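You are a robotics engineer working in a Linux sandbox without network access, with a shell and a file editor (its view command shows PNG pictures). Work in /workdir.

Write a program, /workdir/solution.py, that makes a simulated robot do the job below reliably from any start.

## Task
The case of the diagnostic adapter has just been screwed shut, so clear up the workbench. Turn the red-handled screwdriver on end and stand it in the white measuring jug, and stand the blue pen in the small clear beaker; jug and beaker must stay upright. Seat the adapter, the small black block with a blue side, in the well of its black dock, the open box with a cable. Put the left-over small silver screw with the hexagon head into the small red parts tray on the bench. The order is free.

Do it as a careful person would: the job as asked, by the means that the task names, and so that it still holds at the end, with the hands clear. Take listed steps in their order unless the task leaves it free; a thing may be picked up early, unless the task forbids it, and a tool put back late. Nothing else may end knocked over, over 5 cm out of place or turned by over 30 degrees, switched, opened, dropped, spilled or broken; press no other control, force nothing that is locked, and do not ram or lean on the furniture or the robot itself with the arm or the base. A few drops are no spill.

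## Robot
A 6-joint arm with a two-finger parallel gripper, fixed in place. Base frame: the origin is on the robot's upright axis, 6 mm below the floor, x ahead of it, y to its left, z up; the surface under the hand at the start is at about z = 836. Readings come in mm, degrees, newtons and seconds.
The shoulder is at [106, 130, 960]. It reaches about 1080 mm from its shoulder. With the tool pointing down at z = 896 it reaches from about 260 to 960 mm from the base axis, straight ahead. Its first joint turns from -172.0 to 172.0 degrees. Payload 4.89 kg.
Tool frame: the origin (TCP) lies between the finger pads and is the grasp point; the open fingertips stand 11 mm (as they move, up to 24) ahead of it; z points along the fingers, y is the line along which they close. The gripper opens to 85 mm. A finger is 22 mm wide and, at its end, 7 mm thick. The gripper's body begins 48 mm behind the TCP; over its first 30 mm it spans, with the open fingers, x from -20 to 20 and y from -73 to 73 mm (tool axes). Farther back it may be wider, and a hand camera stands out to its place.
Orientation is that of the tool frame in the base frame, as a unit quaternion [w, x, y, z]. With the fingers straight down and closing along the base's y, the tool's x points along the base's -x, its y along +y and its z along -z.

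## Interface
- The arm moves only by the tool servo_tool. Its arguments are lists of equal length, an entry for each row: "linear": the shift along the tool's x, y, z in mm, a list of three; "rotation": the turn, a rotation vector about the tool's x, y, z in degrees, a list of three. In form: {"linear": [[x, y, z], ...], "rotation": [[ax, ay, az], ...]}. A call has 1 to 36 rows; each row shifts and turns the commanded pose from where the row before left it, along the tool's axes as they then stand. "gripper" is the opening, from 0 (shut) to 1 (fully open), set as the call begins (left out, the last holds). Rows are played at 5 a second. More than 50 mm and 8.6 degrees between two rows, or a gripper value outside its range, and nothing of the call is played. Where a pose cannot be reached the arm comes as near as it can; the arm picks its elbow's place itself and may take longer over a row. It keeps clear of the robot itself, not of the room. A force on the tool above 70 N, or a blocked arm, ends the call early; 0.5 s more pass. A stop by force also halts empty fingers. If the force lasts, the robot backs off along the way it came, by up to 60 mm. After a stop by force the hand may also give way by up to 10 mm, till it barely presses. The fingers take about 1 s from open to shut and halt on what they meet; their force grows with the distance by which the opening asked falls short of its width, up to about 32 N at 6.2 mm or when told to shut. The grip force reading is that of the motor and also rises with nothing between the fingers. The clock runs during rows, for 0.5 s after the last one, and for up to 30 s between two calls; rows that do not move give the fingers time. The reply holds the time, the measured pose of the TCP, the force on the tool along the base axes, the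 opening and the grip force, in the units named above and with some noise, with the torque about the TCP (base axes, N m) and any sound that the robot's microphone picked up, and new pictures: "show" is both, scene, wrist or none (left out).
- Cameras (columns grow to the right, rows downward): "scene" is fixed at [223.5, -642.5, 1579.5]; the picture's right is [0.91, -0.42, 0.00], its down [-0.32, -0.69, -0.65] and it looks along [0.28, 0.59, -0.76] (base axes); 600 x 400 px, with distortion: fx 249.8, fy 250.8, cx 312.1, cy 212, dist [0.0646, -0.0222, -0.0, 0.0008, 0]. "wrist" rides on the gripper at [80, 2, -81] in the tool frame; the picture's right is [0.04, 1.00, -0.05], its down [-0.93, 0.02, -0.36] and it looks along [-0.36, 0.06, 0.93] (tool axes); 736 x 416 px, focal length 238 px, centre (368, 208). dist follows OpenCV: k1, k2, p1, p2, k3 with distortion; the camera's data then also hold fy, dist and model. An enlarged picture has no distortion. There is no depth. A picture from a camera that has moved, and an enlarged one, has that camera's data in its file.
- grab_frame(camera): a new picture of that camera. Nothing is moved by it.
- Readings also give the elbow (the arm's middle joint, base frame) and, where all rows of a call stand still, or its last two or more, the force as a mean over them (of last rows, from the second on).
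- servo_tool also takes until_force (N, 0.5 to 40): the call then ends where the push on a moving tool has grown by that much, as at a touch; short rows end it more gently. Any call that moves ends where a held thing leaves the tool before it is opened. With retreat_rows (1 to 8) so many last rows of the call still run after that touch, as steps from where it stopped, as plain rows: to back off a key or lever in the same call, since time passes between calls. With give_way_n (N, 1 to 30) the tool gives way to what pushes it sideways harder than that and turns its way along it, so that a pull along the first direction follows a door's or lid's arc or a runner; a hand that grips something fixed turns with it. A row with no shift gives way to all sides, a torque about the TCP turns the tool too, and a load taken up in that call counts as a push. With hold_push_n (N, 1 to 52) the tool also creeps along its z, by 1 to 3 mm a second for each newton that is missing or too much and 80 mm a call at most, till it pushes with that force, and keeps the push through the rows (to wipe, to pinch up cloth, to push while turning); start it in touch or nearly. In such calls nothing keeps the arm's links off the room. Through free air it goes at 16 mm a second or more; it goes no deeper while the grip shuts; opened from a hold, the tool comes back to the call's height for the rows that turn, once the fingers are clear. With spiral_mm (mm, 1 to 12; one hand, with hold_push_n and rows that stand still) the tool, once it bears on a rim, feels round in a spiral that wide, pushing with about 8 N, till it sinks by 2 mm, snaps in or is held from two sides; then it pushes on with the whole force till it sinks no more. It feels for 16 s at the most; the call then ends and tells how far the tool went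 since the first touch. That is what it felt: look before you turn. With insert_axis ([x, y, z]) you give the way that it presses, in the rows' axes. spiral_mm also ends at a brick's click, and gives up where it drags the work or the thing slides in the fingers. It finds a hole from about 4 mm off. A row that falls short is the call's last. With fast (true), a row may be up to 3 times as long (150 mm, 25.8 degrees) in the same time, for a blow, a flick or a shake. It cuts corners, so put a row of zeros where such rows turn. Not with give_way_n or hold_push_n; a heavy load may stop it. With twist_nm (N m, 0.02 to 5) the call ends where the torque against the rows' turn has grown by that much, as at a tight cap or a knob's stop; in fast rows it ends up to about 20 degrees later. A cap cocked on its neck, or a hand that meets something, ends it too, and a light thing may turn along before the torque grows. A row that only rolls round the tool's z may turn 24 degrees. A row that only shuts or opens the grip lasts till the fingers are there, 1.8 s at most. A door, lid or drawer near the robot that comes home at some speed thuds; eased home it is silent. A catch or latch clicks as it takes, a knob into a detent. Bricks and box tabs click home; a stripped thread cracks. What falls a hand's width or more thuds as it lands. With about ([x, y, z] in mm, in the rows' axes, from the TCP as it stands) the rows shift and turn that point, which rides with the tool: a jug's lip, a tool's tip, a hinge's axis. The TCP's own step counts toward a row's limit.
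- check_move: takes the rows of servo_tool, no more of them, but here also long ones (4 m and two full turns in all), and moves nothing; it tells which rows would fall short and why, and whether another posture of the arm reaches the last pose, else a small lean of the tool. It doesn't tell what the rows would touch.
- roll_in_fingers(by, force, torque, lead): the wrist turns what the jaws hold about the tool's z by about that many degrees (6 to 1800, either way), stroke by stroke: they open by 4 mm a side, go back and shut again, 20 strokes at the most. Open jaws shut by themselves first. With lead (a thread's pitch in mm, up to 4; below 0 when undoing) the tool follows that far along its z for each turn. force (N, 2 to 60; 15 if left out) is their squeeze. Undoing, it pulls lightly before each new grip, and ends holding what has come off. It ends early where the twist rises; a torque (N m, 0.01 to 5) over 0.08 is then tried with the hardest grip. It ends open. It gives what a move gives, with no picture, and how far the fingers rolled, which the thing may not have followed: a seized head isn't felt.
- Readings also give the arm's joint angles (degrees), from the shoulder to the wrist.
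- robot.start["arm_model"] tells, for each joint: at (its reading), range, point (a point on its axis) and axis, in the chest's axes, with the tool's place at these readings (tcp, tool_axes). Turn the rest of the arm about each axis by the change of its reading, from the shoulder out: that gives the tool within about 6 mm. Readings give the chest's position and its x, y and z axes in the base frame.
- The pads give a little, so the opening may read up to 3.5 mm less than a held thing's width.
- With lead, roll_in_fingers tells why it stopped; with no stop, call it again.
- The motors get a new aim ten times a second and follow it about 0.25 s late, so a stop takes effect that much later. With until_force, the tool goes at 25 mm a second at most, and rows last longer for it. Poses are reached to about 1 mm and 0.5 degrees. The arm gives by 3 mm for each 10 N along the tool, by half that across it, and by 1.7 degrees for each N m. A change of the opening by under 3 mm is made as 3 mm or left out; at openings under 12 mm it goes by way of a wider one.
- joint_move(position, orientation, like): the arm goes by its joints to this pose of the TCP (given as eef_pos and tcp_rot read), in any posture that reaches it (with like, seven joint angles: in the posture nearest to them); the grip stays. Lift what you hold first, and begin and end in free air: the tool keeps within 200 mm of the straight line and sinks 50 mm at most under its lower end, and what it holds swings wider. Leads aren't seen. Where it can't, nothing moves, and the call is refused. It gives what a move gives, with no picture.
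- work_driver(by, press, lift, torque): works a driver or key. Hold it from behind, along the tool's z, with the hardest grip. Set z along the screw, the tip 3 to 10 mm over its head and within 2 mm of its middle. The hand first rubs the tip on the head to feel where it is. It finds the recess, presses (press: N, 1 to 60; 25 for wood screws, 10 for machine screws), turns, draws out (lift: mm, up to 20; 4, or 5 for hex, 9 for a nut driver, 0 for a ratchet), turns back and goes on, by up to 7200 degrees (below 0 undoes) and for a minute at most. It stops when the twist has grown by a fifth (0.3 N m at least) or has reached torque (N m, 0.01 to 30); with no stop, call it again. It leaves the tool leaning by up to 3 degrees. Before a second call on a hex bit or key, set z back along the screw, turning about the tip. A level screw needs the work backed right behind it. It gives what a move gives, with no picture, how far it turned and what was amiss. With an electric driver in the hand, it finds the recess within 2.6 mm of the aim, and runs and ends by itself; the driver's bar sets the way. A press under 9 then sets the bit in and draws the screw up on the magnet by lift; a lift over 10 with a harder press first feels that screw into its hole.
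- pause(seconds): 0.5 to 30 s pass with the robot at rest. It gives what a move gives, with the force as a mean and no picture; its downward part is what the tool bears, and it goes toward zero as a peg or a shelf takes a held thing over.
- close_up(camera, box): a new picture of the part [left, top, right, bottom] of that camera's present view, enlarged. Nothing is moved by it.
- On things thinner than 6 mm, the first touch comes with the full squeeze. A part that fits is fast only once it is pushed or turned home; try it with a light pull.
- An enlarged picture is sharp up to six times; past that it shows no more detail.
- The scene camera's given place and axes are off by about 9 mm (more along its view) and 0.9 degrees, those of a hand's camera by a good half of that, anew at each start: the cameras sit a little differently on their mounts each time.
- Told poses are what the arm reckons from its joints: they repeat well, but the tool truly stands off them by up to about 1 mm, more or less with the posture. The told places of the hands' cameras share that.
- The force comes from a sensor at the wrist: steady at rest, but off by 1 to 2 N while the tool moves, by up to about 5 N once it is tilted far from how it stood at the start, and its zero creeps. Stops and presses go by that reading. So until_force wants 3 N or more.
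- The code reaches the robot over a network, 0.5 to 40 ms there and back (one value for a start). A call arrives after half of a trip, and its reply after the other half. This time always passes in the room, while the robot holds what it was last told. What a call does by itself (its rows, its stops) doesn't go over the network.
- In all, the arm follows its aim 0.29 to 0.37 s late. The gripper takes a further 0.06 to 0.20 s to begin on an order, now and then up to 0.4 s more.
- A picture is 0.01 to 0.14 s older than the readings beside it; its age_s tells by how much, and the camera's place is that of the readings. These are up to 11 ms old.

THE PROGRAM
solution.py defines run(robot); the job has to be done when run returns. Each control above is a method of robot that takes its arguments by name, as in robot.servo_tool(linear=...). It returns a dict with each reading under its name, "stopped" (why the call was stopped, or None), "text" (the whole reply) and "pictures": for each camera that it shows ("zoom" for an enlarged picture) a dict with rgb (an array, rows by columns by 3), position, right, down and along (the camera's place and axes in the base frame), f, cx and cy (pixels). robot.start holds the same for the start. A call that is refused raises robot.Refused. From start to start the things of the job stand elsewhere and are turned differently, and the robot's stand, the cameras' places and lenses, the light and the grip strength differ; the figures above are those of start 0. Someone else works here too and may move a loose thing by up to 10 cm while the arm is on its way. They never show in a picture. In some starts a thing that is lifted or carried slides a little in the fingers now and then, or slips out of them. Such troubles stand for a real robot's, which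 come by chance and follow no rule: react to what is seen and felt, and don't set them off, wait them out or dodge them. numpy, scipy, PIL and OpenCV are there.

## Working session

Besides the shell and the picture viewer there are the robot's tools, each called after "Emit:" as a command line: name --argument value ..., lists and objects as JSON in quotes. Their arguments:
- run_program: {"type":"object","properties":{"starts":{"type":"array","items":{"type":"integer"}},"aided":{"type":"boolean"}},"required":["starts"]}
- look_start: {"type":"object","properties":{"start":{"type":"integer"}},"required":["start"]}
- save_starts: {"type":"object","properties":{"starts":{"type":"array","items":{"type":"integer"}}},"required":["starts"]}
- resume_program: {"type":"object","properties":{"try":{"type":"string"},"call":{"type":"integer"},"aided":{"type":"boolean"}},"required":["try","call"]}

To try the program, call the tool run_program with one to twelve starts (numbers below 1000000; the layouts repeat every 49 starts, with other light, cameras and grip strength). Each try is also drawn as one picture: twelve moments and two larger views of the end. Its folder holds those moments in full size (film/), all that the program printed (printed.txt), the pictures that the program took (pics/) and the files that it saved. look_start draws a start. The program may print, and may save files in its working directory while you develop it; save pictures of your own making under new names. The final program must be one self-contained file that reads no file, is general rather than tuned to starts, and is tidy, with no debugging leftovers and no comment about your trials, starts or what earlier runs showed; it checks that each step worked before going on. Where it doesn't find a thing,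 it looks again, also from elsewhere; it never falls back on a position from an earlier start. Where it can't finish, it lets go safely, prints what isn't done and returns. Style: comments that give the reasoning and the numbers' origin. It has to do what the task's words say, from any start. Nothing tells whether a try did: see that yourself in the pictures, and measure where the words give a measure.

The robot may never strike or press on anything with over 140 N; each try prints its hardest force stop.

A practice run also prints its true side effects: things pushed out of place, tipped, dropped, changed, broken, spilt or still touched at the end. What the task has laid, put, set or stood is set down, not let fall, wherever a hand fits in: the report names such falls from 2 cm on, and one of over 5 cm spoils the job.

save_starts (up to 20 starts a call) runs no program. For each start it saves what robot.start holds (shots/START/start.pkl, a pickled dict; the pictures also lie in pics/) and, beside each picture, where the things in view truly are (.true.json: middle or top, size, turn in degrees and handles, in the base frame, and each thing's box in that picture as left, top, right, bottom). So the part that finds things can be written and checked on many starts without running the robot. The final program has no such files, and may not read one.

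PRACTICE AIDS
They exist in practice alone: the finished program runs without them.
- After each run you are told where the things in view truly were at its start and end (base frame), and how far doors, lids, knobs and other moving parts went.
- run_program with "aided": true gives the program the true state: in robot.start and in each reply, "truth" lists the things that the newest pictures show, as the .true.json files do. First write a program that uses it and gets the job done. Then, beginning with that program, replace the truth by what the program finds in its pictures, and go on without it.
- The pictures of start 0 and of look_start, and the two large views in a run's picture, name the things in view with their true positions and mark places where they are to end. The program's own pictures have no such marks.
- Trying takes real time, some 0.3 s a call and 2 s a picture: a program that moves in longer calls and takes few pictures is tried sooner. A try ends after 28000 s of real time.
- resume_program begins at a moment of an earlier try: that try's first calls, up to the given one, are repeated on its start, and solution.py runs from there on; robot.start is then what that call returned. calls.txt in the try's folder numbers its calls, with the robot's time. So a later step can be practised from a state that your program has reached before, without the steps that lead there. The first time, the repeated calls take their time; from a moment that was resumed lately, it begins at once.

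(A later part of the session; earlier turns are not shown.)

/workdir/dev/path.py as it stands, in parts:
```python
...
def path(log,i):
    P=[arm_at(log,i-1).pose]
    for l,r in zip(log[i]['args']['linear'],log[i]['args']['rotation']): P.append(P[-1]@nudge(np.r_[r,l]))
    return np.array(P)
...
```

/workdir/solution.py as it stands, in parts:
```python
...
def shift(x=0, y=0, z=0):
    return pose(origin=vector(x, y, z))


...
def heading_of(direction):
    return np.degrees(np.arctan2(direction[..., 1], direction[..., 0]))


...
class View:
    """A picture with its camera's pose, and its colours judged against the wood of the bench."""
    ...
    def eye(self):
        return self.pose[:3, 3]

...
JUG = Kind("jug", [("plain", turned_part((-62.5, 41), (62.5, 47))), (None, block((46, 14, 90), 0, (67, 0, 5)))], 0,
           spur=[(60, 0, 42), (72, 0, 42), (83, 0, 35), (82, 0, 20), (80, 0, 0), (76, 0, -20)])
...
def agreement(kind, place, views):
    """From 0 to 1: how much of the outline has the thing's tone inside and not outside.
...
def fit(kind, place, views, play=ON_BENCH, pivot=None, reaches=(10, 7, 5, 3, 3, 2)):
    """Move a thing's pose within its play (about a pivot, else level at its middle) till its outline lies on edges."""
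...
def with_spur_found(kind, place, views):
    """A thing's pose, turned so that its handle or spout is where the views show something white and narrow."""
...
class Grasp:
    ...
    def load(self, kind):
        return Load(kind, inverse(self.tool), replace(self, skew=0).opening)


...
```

View /tmp/b.png

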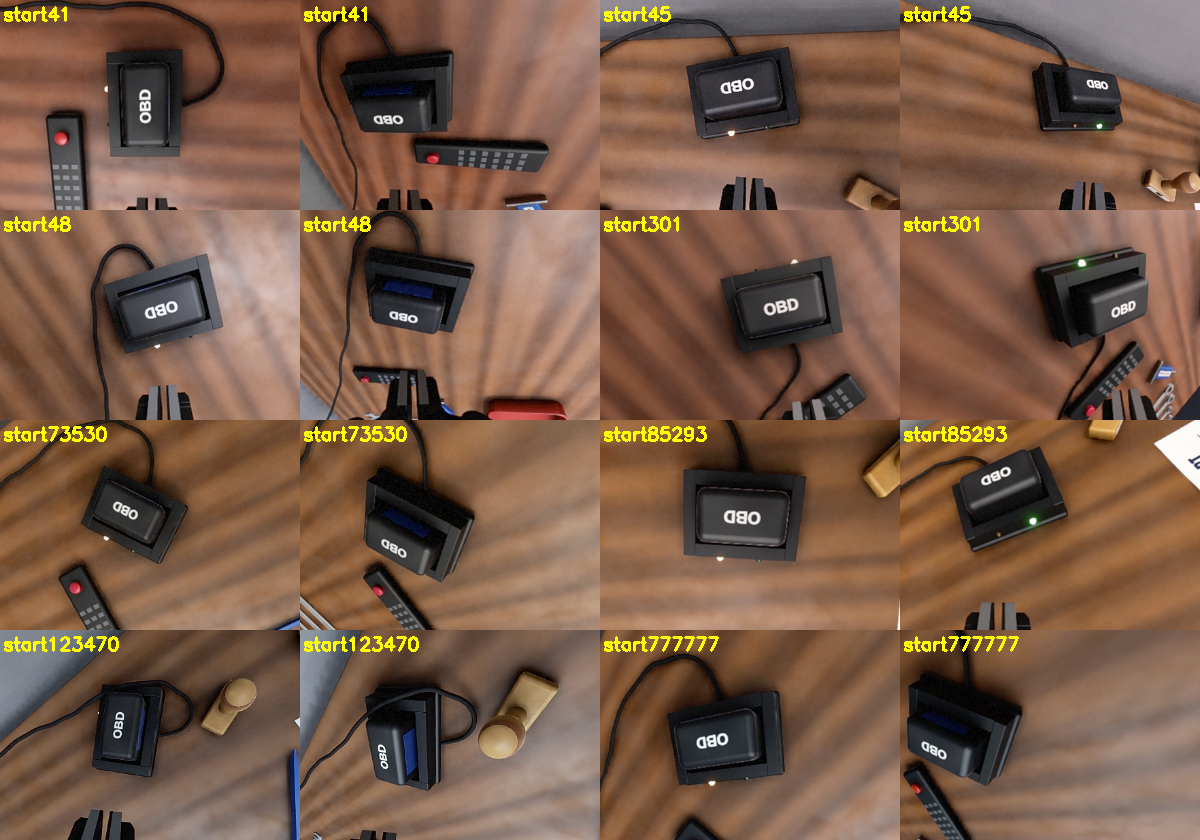

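Emit:
run_program --starts '[9801,9802,9804,9805,9806,9810,9812,9815,9819]'

```text
start 9801: the program ran to its end; ended at 261 s after 136 calls; force stops 0; side effects: none; picture: runs/034_start9801/film.png
truly, at the start (base frame, mm): screwdriver middle [458.0, -41.0, 832.0], turned -45.0 degrees; measuring jug middle [475.0, -540.0, 883.0], turned 16.0 degrees; pen middle [602.0, 114.0, 825.0], turned -117.0 degrees; beaker middle [890.0, -401.0, 858.0], turned -85.0 degrees; diagnostic adapter middle [699.0, 267.0, 845.0], turned -33.0 degrees; adapter dock well top [989.0, 169.0, 829.0], turned -101.0 degrees; adapter dock middle [989.0, 169.0, 836.0], turned -101.0 degrees; eight millimetre bolt middle [448.0, -196.0, 826.0], turned 13.0 degrees; parts tray middle [477.0, 364.0, 835.0], turned 64.0 degrees
truly, at the end (base frame, mm): screwdriver middle [498.0, -544.0, 913.0], turned 112.0 degrees; measuring jug middle [475.0, -538.0, 883.0], turned 17.0 degrees; pen middle [902.0, -410.0, 886.0], turned 139.0 degrees; beaker middle [890.0, -401.0, 858.0], turned -85.0 degrees; diagnostic adapter middle [989.0, 167.0, 855.0], turned -101.0 degrees; adapter dock well top [989.0, 169.0, 829.0], turned -101.0 degrees; adapter dock middle [989.0, 169.0, 836.0], turned -101.0 degrees; eight millimetre bolt middle [479.0, 364.0, 830.0], turned -26.0 degrees; parts tray middle [477.0, 364.0, 835.0], turned 64.0 degrees
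truly, parts that move: computer power key slides from 0 (shut) to 4 (open) mm: -0 at the start, -0 to -0 on the way, -0 at the end; sanitiser pump slides from 0 (shut) to 13 (open) mm: -0 at the start, -0 to -0 on the way, -0 at the end; remote power key slides from 0 (shut) to 4 (open) mm: -0 at the start, -0 to -0 on the way, -0 at the end; workbench left drawer slides from 0 (shut) to 440 (open) mm: 0 at the start, 0 to 0 on the way, 0 at the end; workbench drawer lock turns from 0 (shut) to 90 (open) degrees: 90 at the start, 90 to 90 on the way, 90 at the end; workbench right drawer slides from 0 (shut) to 440 (open) mm: 0 at the start, 0 to 0 on the way, 0 at the end; workbench right door turns from 0 (shut) to 105 (open) degrees: 0 at the start, 0 to 0 on the way, 0 at the end
Setback: the fingers missed the pen.
All four things are seen to be in their places.

start 9802: the program ran to its end; ended at 271 s after 140 calls; force stops 0; side effects: none; picture: runs/034_start9802/film.png
truly, at the start (base frame, mm): screwdriver middle [516.0, -204.0, 845.0], turned 51.0 degrees; measuring jug middle [268.0, -434.0, 895.0], turned -27.0 degrees; pen middle [567.0, -247.0, 837.0], turned 51.0 degrees; beaker middle [660.0, -860.0, 870.0], turned 129.0 degrees; diagnostic adapter middle [697.0, -139.0, 858.0], turned -42.0 degrees; adapter dock well top [923.0, -156.0, 842.0], turned 135.0 degrees; adapter dock middle [923.0, -156.0, 849.0], turned 135.0 degrees; eight millimetre bolt middle [321.0, -269.0, 839.0], turned 126.0 degrees; parts tray middle [787.0, -19.0, 848.0], turned 57.0 degrees
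truly, at the end (base frame, mm): screwdriver middle [295.0, -438.0, 926.0], turned -147.0 degrees; measuring jug middle [267.0, -435.0, 895.0], turned -28.0 degrees; pen middle [645.0, -856.0, 899.0], turned -9.0 degrees; beaker middle [660.0, -860.0, 870.0], turned 129.0 degrees; diagnostic adapter middle [922.0, -156.0, 868.0], turned 136.0 degrees; adapter dock well top [923.0, -156.0, 842.0], turned 135.0 degrees; adapter dock middle [923.0, -156.0, 849.0], turned 135.0 degrees; eight millimetre bolt middle [787.0, -20.0, 843.0], turned 146.0 degrees; parts tray middle [787.0, -19.0, 848.0], turned 57.0 degrees
truly, parts that move: computer power key slides from 0 (shut) to 4 (open) mm: -0 at the start, -0 to -0 on the way, -0 at the end; sanitiser pump slides from 0 (shut) to 13 (open) mm: -0 at the start, -0 to -0 on the way, -0 at the end; remote power key slides from 0 (shut) to 4 (open) mm: -0 at the start, -0 to -0 on the way, -0 at the end; workbench right drawer slides from 0 (shut) to 440 (open) mm: 0 at the start, 0 to 0 on the way, 0 at the end; workbench right door turns from 0 (shut) to 105 (open) degrees: 0 at the start, 0 to 0 on the way, 0 at the end
Setback: the fingers missed the pen.
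All four things are seen to be in their places.

start 9804: the program ran to its end; ended at 279 s after 138 calls; force stops 0; side effects: none; picture: runs/034_start9804/film.png
truly, at the start (base frame, mm): screwdriver middle [602.0, -110.0, 834.0], turned -78.0 degrees; measuring jug middle [324.0, -287.0, 885.0], turned 63.0 degrees; pen middle [517.0, -239.0, 827.0], turned 64.0 degrees; beaker middle [606.0, -641.0, 860.0], turned 42.0 degrees; diagnostic adapter middle [874.0, -312.0, 847.0], turned 46.0 degrees; adapter dock well top [799.0, -24.0, 831.0], turned 36.0 degrees; adapter dock middle [799.0, -24.0, 838.0], turned 36.0 degrees; eight millimetre bolt middle [430.0, -120.0, 828.0], turned 163.0 degrees; parts tray middle [735.0, 150.0, 837.0], turned -130.0 degrees; computer power key middle [306.0, -636.0, 981.0], slid to -0.0 (shut 0.0, open 4.0)
truly, at the end (base frame, mm): screwdriver middle [342.0, -260.0, 916.0], turned -133.0 degrees; measuring jug middle [325.0, -287.0, 885.0], turned 64.0 degrees; pen middle [615.0, -654.0, 888.0], turned 125.0 degrees; beaker middle [606.0, -641.0, 860.0], turned 42.0 degrees; diagnostic adapter middle [799.0, -24.0, 857.0], turned -144.0 degrees; adapter dock well top [799.0, -24.0, 831.0], turned 36.0 degrees; adapter dock middle [799.0, -24.0, 838.0], turned 36.0 degrees; eight millimetre bolt middle [737.0, 149.0, 832.0], turned -40.0 degrees; parts tray middle [735.0, 150.0, 837.0], turned -130.0 degrees; computer power key middle [306.0, -636.0, 981.0], slid to -0.0 (shut 0.0, open 4.0)
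truly, parts that move: computer power key slides from 0 (shut) to 4 (open) mm: -0 at the start, -0 to -0 on the way, -0 at the end; sanitiser pump slides from 0 (shut) to 13 (open) mm: -0 at the start, -0 to -0 on the way, -0 at the end; remote power key slides from 0 (shut) to 4 (open) mm: -0 at the start, -0 to -0 on the way, -0 at the end
Setback: the pen seems to have been moved.
All four things are seen to be in their places.

start 9805: the program ran to its end; ended at 240 s after 123 calls; force stops 0; side effects: none; picture: runs/034_start9805/film.png
truly, at the start (base frame, mm): screwdriver middle [588.0, -130.0, 837.0], turned -84.0 degrees; measuring jug middle [411.0, -312.0, 887.0], turned 64.0 degrees; pen middle [745.0, -48.0, 829.0], turned 26.0 degrees; beaker middle [866.0, -477.0, 862.0], turned 21.0 degrees; diagnostic adapter middle [986.0, -170.0, 850.0], turned -36.0 degrees; adapter dock well top [985.0, 52.0, 834.0], turned 142.0 degrees; adapter dock middle [985.0, 52.0, 841.0], turned 142.0 degrees; eight millimetre bolt middle [417.0, -82.0, 831.0], turned -85.0 degrees; parts tray middle [539.0, 394.0, 840.0], turned 21.0 degrees
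truly, at the end (base frame, mm): screwdriver middle [427.0, -284.0, 918.0], turned -130.0 degrees; measuring jug middle [411.0, -313.0, 887.0], turned 65.0 degrees; pen middle [881.0, -481.0, 891.0], turned 159.0 degrees; beaker middle [866.0, -477.0, 862.0], turned 21.0 degrees; diagnostic adapter middle [985.0, 52.0, 860.0], turned -38.0 degrees; adapter dock well top [985.0, 52.0, 834.0], turned 142.0 degrees; adapter dock middle [985.0, 52.0, 841.0], turned 142.0 degrees; eight millimetre bolt middle [539.0, 395.0, 835.0], turned 111.0 degrees; parts tray middle [539.0, 394.0, 840.0], turned 21.0 degrees
truly, parts that move: computer power key slides from 0 (shut) to 4 (open) mm: -0 at the start, -0 to -0 on the way, -0 at the end; sanitiser pump slides from 0 (shut) to 13 (open) mm: -0 at the start, -0 to -0 on the way, -0 at the end; remote power key slides from 0 (shut) to 4 (open) mm: -0 at the start, -0 to -0 on the way, -0 at the end; workbench left drawer slides from 0 (shut) to 440 (open) mm: 0 at the start, 0 to 0 on the way, 0 at the end; workbench drawer lock turns from 0 (shut) to 90 (open) degrees: 90 at the start, 90 to 90 on the way, 90 at the end; workbench right drawer slides from 0 (shut) to 440 (open) mm: 0 at the start, 0 to 0 on the way, 0 at the end
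All four things are seen to be in their places.

start 9806: the program ran to its end; ended at 346 s after 187 calls; force stops 0; side effects: none; picture: runs/034_start9806/film.png
truly, at the start (base frame, mm): screwdriver middle [630.0, -210.0, 850.0], turned -130.0 degrees; measuring jug middle [421.0, -347.0, 901.0], turned -128.0 degrees; pen middle [757.0, -20.0, 843.0], turned -80.0 degrees; beaker middle [597.0, -782.0, 876.0], turned -137.0 degrees; diagnostic adapter middle [826.0, -266.0, 863.0], turned -166.0 degrees; adapter dock well top [1031.0, -255.0, 848.0], turned 0.0 degrees; adapter dock middle [1031.0, -255.0, 854.0], turned 0.0 degrees; eight millimetre bolt middle [580.0, -194.0, 845.0], turned 48.0 degrees; parts tray middle [851.0, 203.0, 853.0], turned -150.0 degrees
truly, at the end (base frame, mm): screwdriver middle [416.0, -358.0, 932.0], turned -139.0 degrees; measuring jug middle [419.0, -349.0, 901.0], turned -128.0 degrees; pen middle [595.0, -798.0, 904.0], turned 78.0 degrees; beaker middle [597.0, -782.0, 876.0], turned -137.0 degrees; diagnostic adapter middle [1030.0, -255.0, 873.0], turned 179.0 degrees; adapter dock well top [1031.0, -255.0, 848.0], turned 0.0 degrees; adapter dock middle [1031.0, -255.0, 854.0], turned 0.0 degrees; eight millimetre bolt middle [852.0, 203.0, 849.0], turned 120.0 degrees; parts tray middle [851.0, 203.0, 853.0], turned -150.0 degrees
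truly, parts that move: computer power key slides from 0 (shut) to 4 (open) mm: -0 at the start, -0 to -0 on the way, -0 at the end; sanitiser pump slides from 0 (shut) to 13 (open) mm: -0 at the start, -0 to -0 on the way, -0 at the end; remote power key slides from 0 (shut) to 4 (open) mm: -0 at the start, -0 to -0 on the way, -0 at the end; workbench left drawer slides from 0 (shut) to 440 (open) mm: 0 at the start, 0 to 0 on the way, 0 at the end; workbench drawer lock turns from 0 (shut) to 90 (open) degrees: 90 at the start, 90 to 90 on the way, 90 at the end; workbench right drawer slides from 0 (shut) to 440 (open) mm: 0 at the start, 0 to 0 on the way, 0 at the end; workbench left door turns from 0 (shut) to 105 (open) degrees: 0 at the start, 0 to 0 on the way, 0 at the end
Setback: the fingers missed the pen.
Setback: the pen slipped out of the fingers.
Setback: the pen slipped out of the fingers.
Setback: the screwdriver slipped out of the fingers.
All four things are seen to be in their places.

start 9810: the program ran to its end; ended at 250 s after 140 calls; force stops 0; side effects: none; picture: runs/034_start9810/film.png
truly, at the start (base frame, mm): screwdriver middle [602.0, -38.0, 839.0], turned 119.0 degrees; measuring jug middle [325.0, -382.0, 890.0], turned 21.0 degrees; pen middle [807.0, -65.0, 832.0], turned -34.0 degrees; beaker middle [640.0, -704.0, 865.0], turned -154.0 degrees; diagnostic adapter middle [739.0, -268.0, 852.0], turned -26.0 degrees; adapter dock well top [916.0, -148.0, 837.0], turned 54.0 degrees; adapter dock middle [916.0, -148.0, 843.0], turned 54.0 degrees; eight millimetre bolt middle [701.0, -181.0, 834.0], turned 38.0 degrees; parts tray middle [838.0, 155.0, 842.0], turned 42.0 degrees; computer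 power key middle [376.0, -669.0, 987.0], slid to -0.0 (shut 0.0, open 4.0)
truly, at the end (base frame, mm): screwdriver middle [353.0, -367.0, 921.0], turned -137.0 degrees; measuring jug middle [325.0, -382.0, 890.0], turned 21.0 degrees; pen middle [641.0, -719.0, 893.0], turned 95.0 degrees; beaker middle [640.0, -704.0, 865.0], turned -154.0 degrees; diagnostic adapter middle [916.0, -147.0, 862.0], turned 55.0 degrees; adapter dock middle [916.0, -148.0, 843.0], turned 54.0 degrees; eight millimetre bolt middle [839.0, 154.0, 838.0], turned -48.0 degrees; parts tray middle [838.0, 155.0, 842.0], turned 42.0 degrees; computer power key middle [376.0, -669.0, 987.0], slid to -0.0 (shut 0.0, open 4.0)
truly, parts that move: computer power key slides from 0 (shut) to 4 (open) mm: -0 at the start, -0 to -0 on the way, -0 at the end; sanitiser pump slides from 0 (shut) to 13 (open) mm: -0 at the start, -0 to -0 on the way, -0 at the end; remote power key slides from 0 (shut) to 4 (open) mm: -0 at the start, -0 to -0 on the way, -0 at the end
Setback: the screw slipped out of the fingers.
All four things are seen to be in their places.

start 9812: the program ran to its end; ended at 279 s after 147 calls; force stops 0; side effects: none; picture: runs/034_start9812/film.png
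truly, at the start (base frame, mm): screwdriver middle [557.0, -305.0, 842.0], turned -114.0 degrees; measuring jug middle [284.0, -384.0, 892.0], turned 25.0 degrees; pen middle [718.0, -243.0, 834.0], turned -24.0 degrees; beaker middle [613.0, -684.0, 867.0], turned -132.0 degrees; diagnostic adapter middle [968.0, -512.0, 855.0], turned 35.0 degrees; adapter dock well top [966.0, -319.0, 839.0], turned 51.0 degrees; adapter dock middle [966.0, -319.0, 846.0], turned 51.0 degrees; eight millimetre bolt middle [424.0, -208.0, 836.0], turned -82.0 degrees; parts tray middle [816.0, -58.0, 845.0], turned -68.0 degrees
truly, at the end (base frame, mm): screwdriver middle [311.0, -367.0, 923.0], turned -143.0 degrees; measuring jug middle [283.0, -384.0, 892.0], turned 25.0 degrees; pen middle [621.0, -697.0, 896.0], turned 118.0 degrees; beaker middle [613.0, -684.0, 867.0], turned -132.0 degrees; diagnostic adapter middle [965.0, -322.0, 865.0], turned 51.0 degrees; adapter dock well top [966.0, -319.0, 839.0], turned 51.0 degrees; adapter dock middle [966.0, -319.0, 846.0], turned 51.0 degrees; eight millimetre bolt middle [817.0, -59.0, 840.0], turned 22.0 degrees; parts tray middle [816.0, -58.0, 845.0], turned -68.0 degrees
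truly, parts that move: computer power key slides from 0 (shut) to 4 (open) mm: -0 at the start, -0 to -0 on the way, -0 at the end; sanitiser pump slides from 0 (shut) to 13 (open) mm: -0 at the start, -0 to -0 on the way, -0 at the end; remote power key slides from 0 (shut) to 4 (open) mm: -0 at the start, -0 to -0 on the way, -0 at the end; workbench right drawer slides from 0 (shut) to 440 (open) mm: 0 at the start, 0 to 0 on the way, 0 at the end
Setback: the pen slipped out of the fingers.
All four things are seen to be in their places.

start 9815: the program ran to its end; ended at 304 s after 176 calls; force stops 0; side effects: none; picture: runs/034_start9815/film.png
truly, at the start (base frame, mm): screwdriver middle [520.0, -306.0, 835.0], turned 30.0 degrees; measuring jug middle [223.0, -378.0, 885.0], turned -53.0 degrees; pen middle [699.0, -321.0, 827.0], turned 134.0 degrees; beaker middle [774.0, -656.0, 860.0], turned 107.0 degrees; diagnostic adapter middle [876.0, -47.0, 848.0], turned -72.0 degrees; adapter dock well top [922.0, -409.0, 832.0], turned -13.0 degrees; adapter dock middle [922.0, -409.0, 839.0], turned -13.0 degrees; eight millimetre bolt middle [546.0, -159.0, 829.0], turned 151.0 degrees; parts tray middle [637.0, -33.0, 838.0], turned 131.0 degrees
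truly, at the end (base frame, mm): screwdriver middle [246.0, -394.0, 916.0], turned -163.0 degrees; measuring jug middle [221.0, -379.0, 885.0], turned -53.0 degrees; pen middle [767.0, -670.0, 889.0], turned 62.0 degrees; beaker middle [774.0, -656.0, 860.0], turned 107.0 degrees; diagnostic adapter middle [923.0, -409.0, 858.0], turned -13.0 degrees; adapter dock well top [922.0, -409.0, 832.0], turned -13.0 degrees; adapter dock middle [922.0, -409.0, 839.0], turned -13.0 degrees; eight millimetre bolt middle [638.0, -34.0, 833.0], turned -139.0 degrees; parts tray middle [638.0, -32.0, 838.0], turned 131.0 degrees
truly, parts that move: computer power key slides from 0 (shut) to 4 (open) mm: -0 at the start, -0 to -0 on the way, -0 at the end; sanitiser pump slides from 0 (shut) to 13 (open) mm: -0 at the start, -0 to -0 on the way, -0 at the end; remote power key slides from 0 (shut) to 4 (open) mm: -0 at the start, -0 to -0 on the way, -0 at the end; workbench left drawer slides from 0 (shut) to 440 (open) mm: 0 at the start, 0 to 0 on the way, 0 at the end; workbench drawer lock turns from 0 (shut) to 90 (open) degrees: 90 at the start, 90 to 90 on the way, 90 at the end; workbench right drawer slides from 0 (shut) to 440 (open) mm: 0 at the start, 0 to 0 on the way, 0 at the end
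Setback: the screw slipped out of the fingers.
Setback: the fingers met something on their way down to the screw.
Setback: the screwdriver slipped out of the fingers.
All four things are seen to be in their places.

start 9819: the program ran to its end; ended at 338 s after 182 calls; force stops 0; side effects: none; picture: runs/034_start9819/film.png
truly, at the start (base frame, mm): screwdriver middle [602.0, -82.0, 843.0], turned 30.0 degrees; measuring jug middle [248.0, -482.0, 894.0], turned 82.0 degrees; pen middle [701.0, -263.0, 836.0], turned 101.0 degrees; beaker middle [657.0, -722.0, 869.0], turned -16.0 degrees; diagnostic adapter middle [942.0, -109.0, 856.0], turned 45.0 degrees; adapter dock well top [1032.0, -272.0, 841.0], turned -163.0 degrees; adapter dock middle [1032.0, -272.0, 847.0], turned -163.0 degrees; eight millimetre bolt middle [496.0, -182.0, 838.0], turned -121.0 degrees; parts tray middle [816.0, -11.0, 846.0], turned 117.0 degrees
truly, at the end (base frame, mm): screwdriver middle [233.0, -477.0, 925.0], turned -159.0 degrees; measuring jug middle [226.0, -498.0, 894.0], turned 107.0 degrees; pen middle [664.0, -737.0, 897.0], turned 121.0 degrees; beaker middle [657.0, -723.0, 869.0], turned -16.0 degrees; diagnostic adapter middle [1032.0, -273.0, 866.0], turned 16.0 degrees; adapter dock well top [1032.0, -272.0, 841.0], turned -163.0 degrees; adapter dock middle [1032.0, -272.0, 847.0], turned -163.0 degrees; eight millimetre bolt middle [815.0, -12.0, 842.0], turned -153.0 degrees; parts tray middle [816.0, -11.0, 846.0], turned 117.0 degrees
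truly, parts that move: computer power key slides from 0 (shut) to 4 (open) mm: -0 at the start, -0 to -0 on the way, -0 at the end; sanitiser pump slides from 0 (shut) to 13 (open) mm: -0 at the start, -0 to -0 on the way, -0 at the end; remote power key slides from 0 (shut) to 4 (open) mm: -0 at the start, -0 to -0 on the way, -0 at the end; workbench left drawer slides from 0 (shut) to 440 (open) mm: 0 at the start, 0 to 0 on the way, 0 at the end; workbench drawer lock turns from 0 (shut) to 90 (open) degrees: 90 at the start, 90 to 90 on the way, 90 at the end; workbench right drawer slides from 0 (shut) to 440 (open) mm: 0 at the start, 0 to 0 on the way, 0 at the end
Setback: the fingers missed the pen.
Setback: the screwdriver slipped out of the fingers.
Setback: the screwdriver seems to have been moved.
Setback: the screwdriver slipped out of the fingers.
All four things are seen to be in their places.
```

Emit:
run_program --starts '[9823,9827,9828,9829,9831,9834,9835,9837,9838]'

```text
start 9823: the program ran to its end; ended at 274 s after 142 calls; force stops 0; side effects: none; picture: runs/035_start9823/film.png
truly, at the start (base frame, mm): screwdriver middle [484.0, 16.0, 833.0], turned 81.0 degrees; measuring jug middle [486.0, -292.0, 883.0], turned -40.0 degrees; pen middle [674.0, 148.0, 825.0], turned 119.0 degrees; beaker middle [955.0, -331.0, 858.0], turned 3.0 degrees; diagnostic adapter middle [633.0, 398.0, 846.0], turned -57.0 degrees; adapter dock well top [836.0, 271.0, 830.0], turned -101.0 degrees; adapter dock middle [836.0, 271.0, 837.0], turned -101.0 degrees; eight millimetre bolt middle [371.0, -187.0, 827.0], turned -53.0 degrees; parts tray middle [333.0, 542.0, 836.0], turned 21.0 degrees; computer power key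 middle [686.0, -429.0, 980.0], slid to -0.0 (shut 0.0, open 4.0); small computer middle [793.0, -416.0, 981.0], turned -83.0 degrees; car key middle [676.0, -317.0, 828.0], turned -3.0 degrees
truly, at the end (base frame, mm): screwdriver middle [482.0, -249.0, 914.0], turned -128.0 degrees; measuring jug middle [458.0, -245.0, 883.0], turned -40.0 degrees; pen middle [958.0, -347.0, 886.0], turned 101.0 degrees; beaker middle [955.0, -332.0, 858.0], turned 3.0 degrees; diagnostic adapter middle [837.0, 271.0, 856.0], turned -99.0 degrees; adapter dock well top [836.0, 271.0, 830.0], turned -101.0 degrees; adapter dock middle [836.0, 271.0, 837.0], turned -101.0 degrees; eight millimetre bolt middle [333.0, 544.0, 831.0], turned 111.0 degrees; parts tray middle [333.0, 542.0, 836.0], turned 21.0 degrees; computer power key middle [686.0, -429.0, 980.0], slid to -0.0 (shut 0.0, open 4.0); small computer middle [793.0, -416.0, 981.0], turned -83.0 degrees; car key middle [676.0, -317.0, 828.0], turned -3.0 degrees
truly, parts that move: computer power key slides from 0 (shut) to 4 (open) mm: -0 at the start, -0 to -0 on the way, -0 at the end; sanitiser pump slides from 0 (shut) to 13 (open) mm: -0 at the start, -0 to -0 on the way, -0 at the end; remote power key slides from 0 (shut) to 4 (open) mm: -0 at the start, -0 to -0 on the way, -0 at the end
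Setback: the adapter slipped out of the fingers.
All four things are seen to be in their places.

start 9827: the program ran to its end; ended at 249 s after 131 calls; force stops 0; side effects: none; picture: runs/035_start9827/film.png
truly, at the start (base frame, mm): screwdriver middle [535.0, -95.0, 840.0], turned -145.0 degrees; measuring jug middle [171.0, -421.0, 890.0], turned 24.0 degrees; pen middle [706.0, -232.0, 832.0], turned -35.0 degrees; beaker middle [549.0, -785.0, 865.0], turned -74.0 degrees; diagnostic adapter middle [556.0, -189.0, 853.0], turned -119.0 degrees; adapter dock well top [840.0, -166.0, 837.0], turned -45.0 degrees; adapter dock middle [840.0, -166.0, 844.0], turned -45.0 degrees; eight millimetre bolt middle [396.0, -165.0, 834.0], turned -67.0 degrees; parts tray middle [816.0, 260.0, 843.0], turned 33.0 degrees
truly, at the end (base frame, mm): screwdriver middle [182.0, -407.0, 921.0], turned -25.0 degrees; measuring jug middle [173.0, -421.0, 890.0], turned 24.0 degrees; pen middle [540.0, -797.0, 894.0], turned 51.0 degrees; beaker middle [549.0, -785.0, 865.0], turned -74.0 degrees; diagnostic adapter middle [840.0, -166.0, 863.0], turned 134.0 degrees; adapter dock well top [840.0, -166.0, 837.0], turned -45.0 degrees; adapter dock middle [840.0, -166.0, 844.0], turned -45.0 degrees; eight millimetre bolt middle [817.0, 261.0, 838.0], turned 123.0 degrees; parts tray middle [816.0, 260.0, 843.0], turned 33.0 degrees
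truly, parts that move: computer power key slides from 0 (shut) to 4 (open) mm: -0 at the start, -0 to -0 on the way, -0 at the end; sanitiser pump slides from 0 (shut) to 13 (open) mm: -0 at the start, -0 to -0 on the way, -0 at the end; remote power key slides from 0 (shut) to 4 (open) mm: -0 at the start, -0 to -0 on the way, -0 at the end
Setback: the adapter seems to have been moved.
All four things are seen to be in their places.

start 9828: the program ran to its end; ended at 276 s after 149 calls; force stops 0; side effects: none; picture: runs/035_start9828/film.png
truly, at the start (base frame, mm): screwdriver middle [455.0, -46.0, 848.0], turned 151.0 degrees; measuring jug middle [338.0, -213.0, 899.0], turned -23.0 degrees; pen middle [670.0, -7.0, 841.0], turned -169.0 degrees; beaker middle [793.0, -439.0, 874.0], turned 103.0 degrees; diagnostic adapter middle [625.0, 199.0, 861.0], turned 1.0 degrees; adapter dock well top [908.0, 257.0, 845.0], turned -130.0 degrees; adapter dock middle [908.0, 257.0, 852.0], turned -130.0 degrees; eight millimetre bolt middle [456.0, -114.0, 842.0], turned 158.0 degrees; parts tray middle [389.0, 339.0, 851.0], turned 133.0 degrees
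truly, at the end (base frame, mm): screwdriver middle [349.0, -224.0, 929.0], turned 14.0 degrees; measuring jug middle [342.0, -212.0, 899.0], turned -23.0 degrees; pen middle [806.0, -448.0, 902.0], turned 140.0 degrees; beaker middle [793.0, -439.0, 874.0], turned 103.0 degrees; diagnostic adapter middle [909.0, 257.0, 871.0], turned -130.0 degrees; adapter dock well top [908.0, 257.0, 845.0], turned -130.0 degrees; adapter dock middle [908.0, 257.0, 852.0], turned -130.0 degrees; eight millimetre bolt middle [390.0, 338.0, 846.0], turned -122.0 degrees; parts tray middle [389.0, 339.0, 851.0], turned 133.0 degrees
truly, parts that move: computer power key slides from 0 (shut) to 4 (open) mm: -0 at the start, -0 to -0 on the way, -0 at the end; sanitiser pump slides from 0 (shut) to 13 (open) mm: -0 at the start, -0 to -0 on the way, -0 at the end; remote power key slides from 0 (shut) to 4 (open) mm: -0 at the start, -0 to -0 on the way, -0 at the end; workbench left drawer slides from 0 (shut) to 440 (open) mm: 0 at the start, 0 to 0 on the way, 0 at the end; workbench drawer lock turns from 0 (shut) to 90 (open) degrees: 90 at the start, 90 to 90 on the way, 90 at the end; workbench right drawer slides from 0 (shut) to 440 (open) mm: 0 at the start, 0 to 0 on the way, 0 at the end; workbench left door turns from 0 (shut) to 105 (open) degrees: 0 at the start, 0 to 0 on the way, 0 at the end
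Setback: the pen slipped out of the fingers.
All four things are seen to be in their places.

start 9829: the program ran to its end; ended at 318 s after 169 calls; force stops 0; side effects: none; picture: runs/035_start9829/film.png
truly, at the start (base frame, mm): screwdriver middle [536.0, -86.0, 847.0], turned -162.0 degrees; measuring jug middle [298.0, -287.0, 898.0], turned 127.0 degrees; pen middle [633.0, -153.0, 839.0], turned 32.0 degrees; beaker middle [722.0, -761.0, 873.0], turned 32.0 degrees; diagnostic adapter middle [1024.0, -276.0, 860.0], turned -100.0 degrees; adapter dock well top [911.0, -119.0, 844.0], turned 33.0 degrees; adapter dock middle [911.0, -119.0, 851.0], turned 33.0 degrees; eight millimetre bolt middle [529.0, -305.0, 841.0], turned -141.0 degrees; parts tray middle [762.0, 109.0, 850.0], turned 163.0 degrees
truly, at the end (base frame, mm): screwdriver middle [278.0, -273.0, 928.0], turned 5.0 degrees; measuring jug middle [302.0, -287.0, 898.0], turned 126.0 degrees; pen middle [707.0, -768.0, 904.0], turned 19.0 degrees; beaker middle [722.0, -761.0, 873.0], turned 32.0 degrees; diagnostic adapter middle [912.0, -118.0, 870.0], turned -147.0 degrees; adapter dock well top [911.0, -119.0, 844.0], turned 33.0 degrees; adapter dock middle [911.0, -119.0, 851.0], turned 33.0 degrees; eight millimetre bolt middle [763.0, 109.0, 845.0], turned 73.0 degrees; parts tray middle [762.0, 109.0, 850.0], turned 163.0 degrees
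truly, parts that move: computer power key slides from 0 (shut) to 4 (open) mm: -0 at the start, -0 to -0 on the way, -0 at the end; sanitiser pump slides from 0 (shut) to 13 (open) mm: -0 at the start, -0 to -0 on the way, -0 at the end; remote power key slides from 0 (shut) to 4 (open) mm: -0 at the start, -0 to -0 on the way, -0 at the end; workbench left drawer slides from 0 (shut) to 440 (open) mm: 0 at the start, 0 to 0 on the way, 0 at the end; workbench right drawer slides from 0 (shut) to 440 (open) mm: 0 at the start, 0 to 0 on the way, 0 at the end; workbench drawer lock turns from 0 (shut) to 90 (open) degrees: 90 at the start, 90 to 90 on the way, 90 at the end
Setback: the adapter slipped out of the fingers.
Setback: the fingers missed the screw.
All four things are seen to be in their places.

start 9831: the program ran to its end; ended at 344 s after 180 calls; force stops 0; side effects: none; picture: runs/035_start9831/film.png
truly, at the start (base frame, mm): screwdriver middle [355.0, 163.0, 846.0], turned 168.0 degrees; measuring jug middle [437.0, -70.0, 897.0], turned -109.0 degrees; pen middle [524.0, 195.0, 839.0], turned -105.0 degrees; beaker middle [813.0, -339.0, 872.0], turned 92.0 degrees; diagnostic adapter middle [869.0, 150.0, 859.0], turned -60.0 degrees; adapter dock well top [694.0, 81.0, 844.0], turned -165.0 degrees; adapter dock middle [694.0, 81.0, 850.0], turned -165.0 degrees; eight millimetre bolt middle [314.0, -292.0, 841.0], turned 26.0 degrees; parts tray middle [395.0, 534.0, 849.0], turned 93.0 degrees; dock lead middle [841.0, 374.0, 1106.0]
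truly, at the end (base frame, mm): screwdriver middle [432.0, -79.0, 928.0], turned -106.0 degrees; measuring jug middle [436.0, -71.0, 897.0], turned -108.0 degrees; pen middle [828.0, -344.0, 900.0], turned 160.0 degrees; beaker middle [813.0, -339.0, 872.0], turned 92.0 degrees; diagnostic adapter middle [693.0, 84.0, 869.0], turned -162.0 degrees; adapter dock well top [692.0, 84.0, 844.0], turned -161.0 degrees; adapter dock middle [692.0, 84.0, 850.0], turned -161.0 degrees; eight millimetre bolt middle [393.0, 533.0, 845.0], turned -177.0 degrees; parts tray middle [395.0, 534.0, 849.0], turned 93.0 degrees; dock lead middle [842.0, 380.0, 1103.0]
truly, parts that move: computer power key slides from 0 (shut) to 4 (open) mm: -0 at the start, -0 to -0 on the way, -0 at the end; sanitiser pump slides from 0 (shut) to 13 (open) mm: -0 at the start, -0 to -0 on the way, -0 at the end; remote power key slides from 0 (shut) to 4 (open) mm: -0 at the start, -0 to -0 on the way, -0 at the end; workbench right drawer slides from 0 (shut) to 440 (open) mm: 0 at the start, 0 to 0 on the way, 0 at the end; workbench left drawer slides from 0 (shut) to 440 (open) mm: 0 at the start, 0 to 0 on the way, 0 at the end; workbench drawer lock turns from 0 (shut) to 90 (open) degrees: 90 at the start, 90 to 90 on the way, 90 at the end
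Setback: the adapter did not go into the dock.
All four things are seen to be in their places.

start 9834: the program ran to its end; ended at 224 s after 119 calls; force stops 0; side effects: none; picture: runs/035_start9834/film.png
truly, at the start (base frame, mm): screwdriver middle [593.0, -396.0, 833.0], turned -160.0 degrees; measuring jug middle [154.0, -501.0, 884.0], turned -176.0 degrees; pen middle [366.0, -265.0, 825.0], turned -145.0 degrees; beaker middle [402.0, -900.0, 859.0], turned 175.0 degrees; diagnostic adapter middle [499.0, -320.0, 846.0], turned -149.0 degrees; adapter dock well top [807.0, -533.0, 830.0], turned 89.0 degrees; adapter dock middle [807.0, -533.0, 837.0], turned 89.0 degrees; eight millimetre bolt middle [283.0, -247.0, 827.0], turned -168.0 degrees; parts tray middle [643.0, -85.0, 836.0], turned 33.0 degrees
truly, at the end (base frame, mm): screwdriver middle [124.0, -510.0, 914.0], turned 41.0 degrees; measuring jug middle [154.0, -501.0, 884.0], turned -176.0 degrees; pen middle [409.0, -914.0, 887.0], turned 111.0 degrees; beaker middle [402.0, -900.0, 859.0], turned 175.0 degrees; diagnostic adapter middle [807.0, -535.0, 856.0], turned -91.0 degrees; adapter dock well top [807.0, -533.0, 830.0], turned 89.0 degrees; adapter dock middle [807.0, -533.0, 837.0], turned 89.0 degrees; eight millimetre bolt middle [644.0, -87.0, 831.0], turned -58.0 degrees; parts tray middle [643.0, -85.0, 836.0], turned 33.0 degrees
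truly, parts that move: computer power key slides from 0 (shut) to 4 (open) mm: -0 at the start, -0 to -0 on the way, -0 at the end; sanitiser pump slides from 0 (shut) to 13 (open) mm: -0 at the start, -0 to -0 on the way, -0 at the end; remote power key slides from 0 (shut) to 4 (open) mm: -0 at the start, -0 to -0 on the way, -0 at the end
All four things are seen to be in their places.

start 9835: the program ran to its end; ended at 228 s after 126 calls; force stops 0; side effects: none; picture: runs/035_start9835/film.png
truly, at the start (base frame, mm): screwdriver middle [471.0, -213.0, 832.0], turned -130.0 degrees; measuring jug middle [144.0, -483.0, 883.0], turned 152.0 degrees; pen middle [316.0, -282.0, 825.0], turned 37.0 degrees; beaker middle [529.0, -847.0, 858.0], turned -75.0 degrees; diagnostic adapter middle [763.0, -517.0, 845.0], turned 122.0 degrees; adapter dock well top [551.0, -410.0, 830.0], turned -44.0 degrees; adapter dock middle [551.0, -410.0, 836.0], turned -44.0 degrees; eight millimetre bolt middle [320.0, -187.0, 826.0], turned 45.0 degrees; parts tray middle [548.0, -46.0, 835.0], turned 146.0 degrees; computer power key middle [189.0, -797.0, 980.0], slid to -0.0 (shut 0.0, open 4.0)
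truly, at the end (base frame, mm): screwdriver middle [121.0, -470.0, 914.0], turned -30.0 degrees; measuring jug middle [148.0, -486.0, 883.0], turned 152.0 degrees; pen middle [537.0, -861.0, 886.0], turned 121.0 degrees; beaker middle [529.0, -847.0, 858.0], turned -75.0 degrees; diagnostic adapter middle [550.0, -411.0, 855.0], turned 135.0 degrees; adapter dock well top [551.0, -410.0, 830.0], turned -44.0 degrees; adapter dock middle [551.0, -410.0, 836.0], turned -44.0 degrees; eight millimetre bolt middle [549.0, -46.0, 830.0], turned 56.0 degrees; parts tray middle [548.0, -46.0, 835.0], turned 146.0 degrees; computer power key middle [189.0, -797.0, 980.0], slid to -0.0 (shut 0.0, open 4.0)
truly, parts that move: computer power key slides from 0 (shut) to 4 (open) mm: -0 at the start, -0 to -0 on the way, -0 at the end; sanitiser pump slides from 0 (shut) to 13 (open) mm: -0 at the start, -0 to -0 on the way, -0 at the end; remote power key slides from 0 (shut) to 4 (open) mm: -0 at the start, -0 to -0 on the way, -0 at the end
All four things are seen to be in their places.

start 9837: the program ran to its end; ended at 306 s after 155 calls; force stops 0; side effects: none; picture: runs/035_start9837/film.png
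truly, at the start (base frame, mm): screwdriver middle [551.0, -286.0, 837.0], turned -72.0 degrees; measuring jug middle [163.0, -437.0, 888.0], turned 2.0 degrees; pen middle [364.0, -323.0, 830.0], turned -75.0 degrees; beaker middle [551.0, -781.0, 863.0], turned 40.0 degrees; diagnostic adapter middle [822.0, -484.0, 850.0], turned 142.0 degrees; adapter dock well top [706.0, -180.0, 835.0], turned -117.0 degrees; adapter dock middle [706.0, -180.0, 841.0], turned -117.0 degrees; eight millimetre bolt middle [391.0, -201.0, 832.0], turned 93.0 degrees; parts tray middle [653.0, 43.0, 840.0], turned 21.0 degrees; computer power key middle [184.0, -724.0, 985.0], slid to -0.0 (shut 0.0, open 4.0); small computer middle [261.0, -800.0, 985.0], turned -135.0 degrees; car key middle [267.0, -647.0, 833.0], turned -55.0 degrees; socket middle [80.0, -796.0, 844.0], turned -135.0 degrees; socket middle [123.0, -839.0, 844.0], turned -95.0 degrees; socket middle [38.0, -839.0, 844.0], turned -115.0 degrees; report sheet middle [441.0, -521.0, 826.0], its own corners [[261.0, -548.0, 826.0], [407.0, -699.0, 826.0], [621.0, -493.0, 826.0], [475.0, -342.0, 826.0]], 100% lying open
truly, at the end (base frame, mm): screwdriver middle [189.0, -435.0, 919.0], turned -163.0 degrees; measuring jug middle [157.0, -439.0, 888.0], turned 2.0 degrees; pen middle [560.0, -794.0, 891.0], turned 128.0 degrees; beaker middle [551.0, -781.0, 863.0], turned 40.0 degrees; diagnostic adapter middle [706.0, -183.0, 860.0], turned -117.0 degrees; adapter dock middle [706.0, -180.0, 841.0], turned -117.0 degrees; eight millimetre bolt middle [654.0, 40.0, 836.0], turned -68.0 degrees; parts tray middle [653.0, 43.0, 840.0], turned 21.0 degrees; computer power key middle [184.0, -724.0, 985.0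], slid to -0.0 (shut 0.0, open 4.0); small computer middle [261.0, -800.0, 985.0], turned -135.0 degrees; car key middle [267.0, -647.0, 833.0], turned -55.0 degrees; socket middle [80.0, -796.0, 844.0], turned -135.0 degrees; socket middle [123.0, -839.0, 844.0], turned -95.0 degrees; socket middle [38.0, -839.0, 844.0], turned -115.0 degrees; report sheet middle [441.0, -521.0, 826.0], its own corners [[261.0, -548.0, 826.0], [407.0, -699.0, 826.0], [621.0, -493.0, 826.0], [475.0, -342.0, 826.0]], 100% lying open
truly, parts that move: computer power key slides from 0 (shut) to 4 (open) mm: -0 at the start, -0 to -0 on the way, -0 at the end; sanitiser pump slides from 0 (shut) to 13 (open) mm: -0 at the start, -0 to -0 on the way, -0 at the end; remote power key slides from 0 (shut) to 4 (open) mm: -0 at the start, -0 to -0 on the way, -0 at the end; workbench right drawer slides from 0 (shut) to 440 (open) mm: 0 at the start, 0 to 0 on the way, 0 at the end; workbench left drawer slides from 0 (shut) to 440 (open) mm: 0 at the start, 0 to 0 on the way, 0 at the end
Setback: the screw seems to have been moved.
Setback: the screw slipped out of the fingers.
All four things are seen to be in their places.

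start 9838: the program ran to its end; ended at 266 s after 134 calls; force stops 0; side effects: none; picture: runs/035_start9838/film.png
truly, at the start (base frame, mm): screwdriver middle [568.0, -91.0, 849.0], turned 99.0 degrees; measuring jug middle [86.0, -507.0, 900.0], turned 39.0 degrees; pen middle [628.0, -313.0, 842.0], turned 21.0 degrees; beaker middle [514.0, -736.0, 875.0], turned 29.0 degrees; diagnostic adapter middle [805.0, -240.0, 862.0], turned -116.0 degrees; adapter dock well top [894.0, -498.0, 847.0], turned -99.0 degrees; adapter dock middle [894.0, -498.0, 853.0], turned -99.0 degrees; eight millimetre bolt middle [562.0, -260.0, 844.0], turned -159.0 degrees; parts tray middle [806.0, 60.0, 852.0], turned -135.0 degrees
truly, at the end (base frame, mm): screwdriver middle [94.0, -486.0, 931.0], turned -39.0 degrees; measuring jug middle [87.0, -507.0, 900.0], turned 39.0 degrees; pen middle [521.0, -750.0, 903.0], turned 118.0 degrees; beaker middle [514.0, -736.0, 875.0], turned 29.0 degrees; diagnostic adapter middle [895.0, -498.0, 872.0], turned -99.0 degrees; adapter dock well top [894.0, -498.0, 847.0], turned -99.0 degrees; adapter dock middle [894.0, -498.0, 853.0], turned -99.0 degrees; eight millimetre bolt middle [808.0, 57.0, 848.0], turned 136.0 degrees; parts tray middle [806.0, 60.0, 852.0], turned -135.0 degrees
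truly, parts that move: computer power key slides from 0 (shut) to 4 (open) mm: -0 at the start, -0 to -0 on the way, -0 at the end; sanitiser pump slides from 0 (shut) to 13 (open) mm: -0 at the start, -0 to -0 on the way, -0 at the end; remote power key slides from 0 (shut) to 4 (open) mm: -0 at the start, -0 to -0 on the way, -0 at the end; workbench left drawer slides from 0 (shut) to 440 (open) mm: 0 at the start, 0 to 0 on the way, 0 at the end; workbench drawer lock turns from 0 (shut) to 90 (open) degrees: 90 at the start, 90 to 90 on the way, 90 at the end; workbench right drawer slides from 0 (shut) to 440 (open) mm: 0 at the start, 0 to 0 on the way, 0 at the end; workbench left door turns from 0 (shut) to 105 (open) degrees: 0 at the start, 0 to 0 on the way, 0 at the end
Setback: the fingers missed the screw.
All four things are seen to be in their places.
```

```bash
cd /workdir && python - <<'E'
import cv2,numpy as np,glob,os
fs=sorted(glob.glob('runs/034_start9819/pics/*.png'))[-30:]
ims=[]
for f in fs:
    im=cv2.resize(cv2.imread(f),(276,156),interpolation=cv2.INTER_AREA); cv2.putText(im,os.path.basename(f)[:5],(3,16),0,.55,(0,255,255),2); ims.append(im)
cv2.imwrite('/tmp/b.png',np.vstack([np.hstack(ims[i:i+5]) for i in range(0,30,5)]))
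E
tail -75 runs/034_start9819/calls.txt | awk '{printf "%s:%s:%s ",$1,$2,substr($4,1,2)}'
```

```text
108:203.3:cl 109:207.8:se 110:207.8:cl 111:212.3:se 112:212.4:cl 113:217.0:se 114:217.1:cl 115:218.1:se 116:220.6:se 117:222.2:se 118:224.7:se 119:224.8:gr 120:224.8:cl 121:226.5:se 122:232.2:se 123:236.3:se 124:239.4:se 125:239.4:cl 126:241.8:se 127:241.9:cl 128:244.8:se 129:244.8:cl 130:247.3:se 131:247.3:cl 132:250.0:se 133:250.0:cl 134:253.6:se 135:253.6:cl 136:256.0:se 137:256.0:cl 138:262.2:se 139:262.2:cl 140:266.4:se 141:266.4:cl 142:270.3:se 143:270.3:cl 144:272.5:se 145:272.5:cl 146:277.7:se 147:277.8:cl 148:278.7:se 149:281.2:se 150:282.7:se 151:285.2:se 152:285.2:gr 153:285.3:cl 154:286.6:se 155:290.1:se 156:290.1:cl 157:293.6:se 158:293.6:cl 159:296.2:se 160:296.3:cl 161:301.3:se 162:301.3:cl 163:302.3:se 164:304.8:se 165:306.3:se 166:308.8:se 167:308.8:gr 168:308.9:cl 169:310.6:se 170:316.7:se 171:316.7:cl 172:316.9:gr 173:323.8:se 174:325.5:se 175:325.5:gr 176:327.4:se 177:329.5:se 178:332.0:se 179:332.0:cl 180:334.5:se 181:334.5:cl 182:338.3:se 
```

View /tmp/b.png

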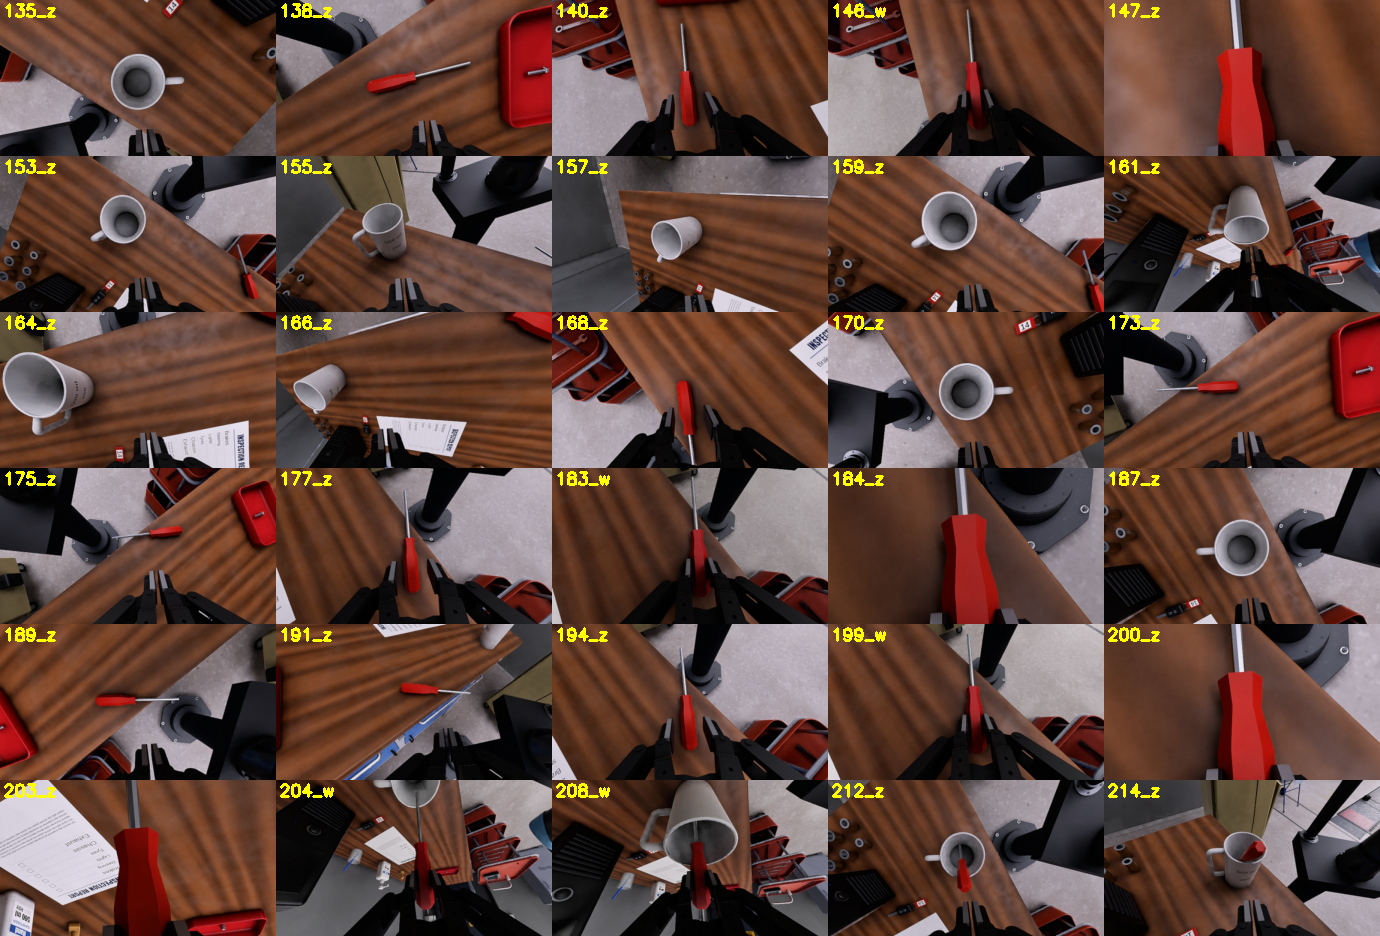

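```bash
cd /workdir && cat runs/034_start9819/pics/161_zoom.json; echo; python - <<'E'
import json,cv2,numpy as np
exec(open('solution.py').read())
r='runs/034_start9819/pics/'
def V(n):
    d=json.load(open(r+n+'.json')); d['rgb']=cv2.imread(r+n+'.png')[:,:,::-1].copy(); return View(d)
g=shift(250,-461,894)
for n in ('135','153','159','170','187','212'):
    v=V(n+'_zoom'); p=fit(JUG,g,[v],reaches=(30,20,14,10,7,5,3,3,2)); p=with_spur_found(JUG,p,[v])
    print(n,p[:2,3].round(),round(float(heading_of(p[:3,0]))),round(agreement(JUG,p,[v]),2),'eye',v.eye.round())
for n in ('161','164','166'): print(n,V(n+'_zoom').eye.round())
E
```

```text
{"position": [85.2, -523.1, 1063.8], "right": [-0.2326, 0.972, 0.034], "down": [0.5909, 0.1134, 0.7988], "along": [0.7725, 0.2059, -0.6007], "f": 233.1, "cx": 368.0, "cy": 208.0, "age_s": 0.045}
135 [ 252. -462.] -101 0.92 eye [ 254. -457. 1174.]
153 [ 223. -477.] -76 0.86 eye [ 253. -461. 1206.]
159 [ 223. -477.] -79 0.87 eye [ 253. -460. 1174.]
170 [ 222. -478.] -71 0.89 eye [ 217. -475. 1173.]
187 [ 222. -478.] -77 0.85 eye [ 225. -478. 1175.]
212 [ 221. -479.] -72 0.74 eye [ 224. -481. 1206.]
161 [  85. -523. 1064.]
164 [ 356. -396. 1124.]
166 [ 334. -196. 1130.]
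```

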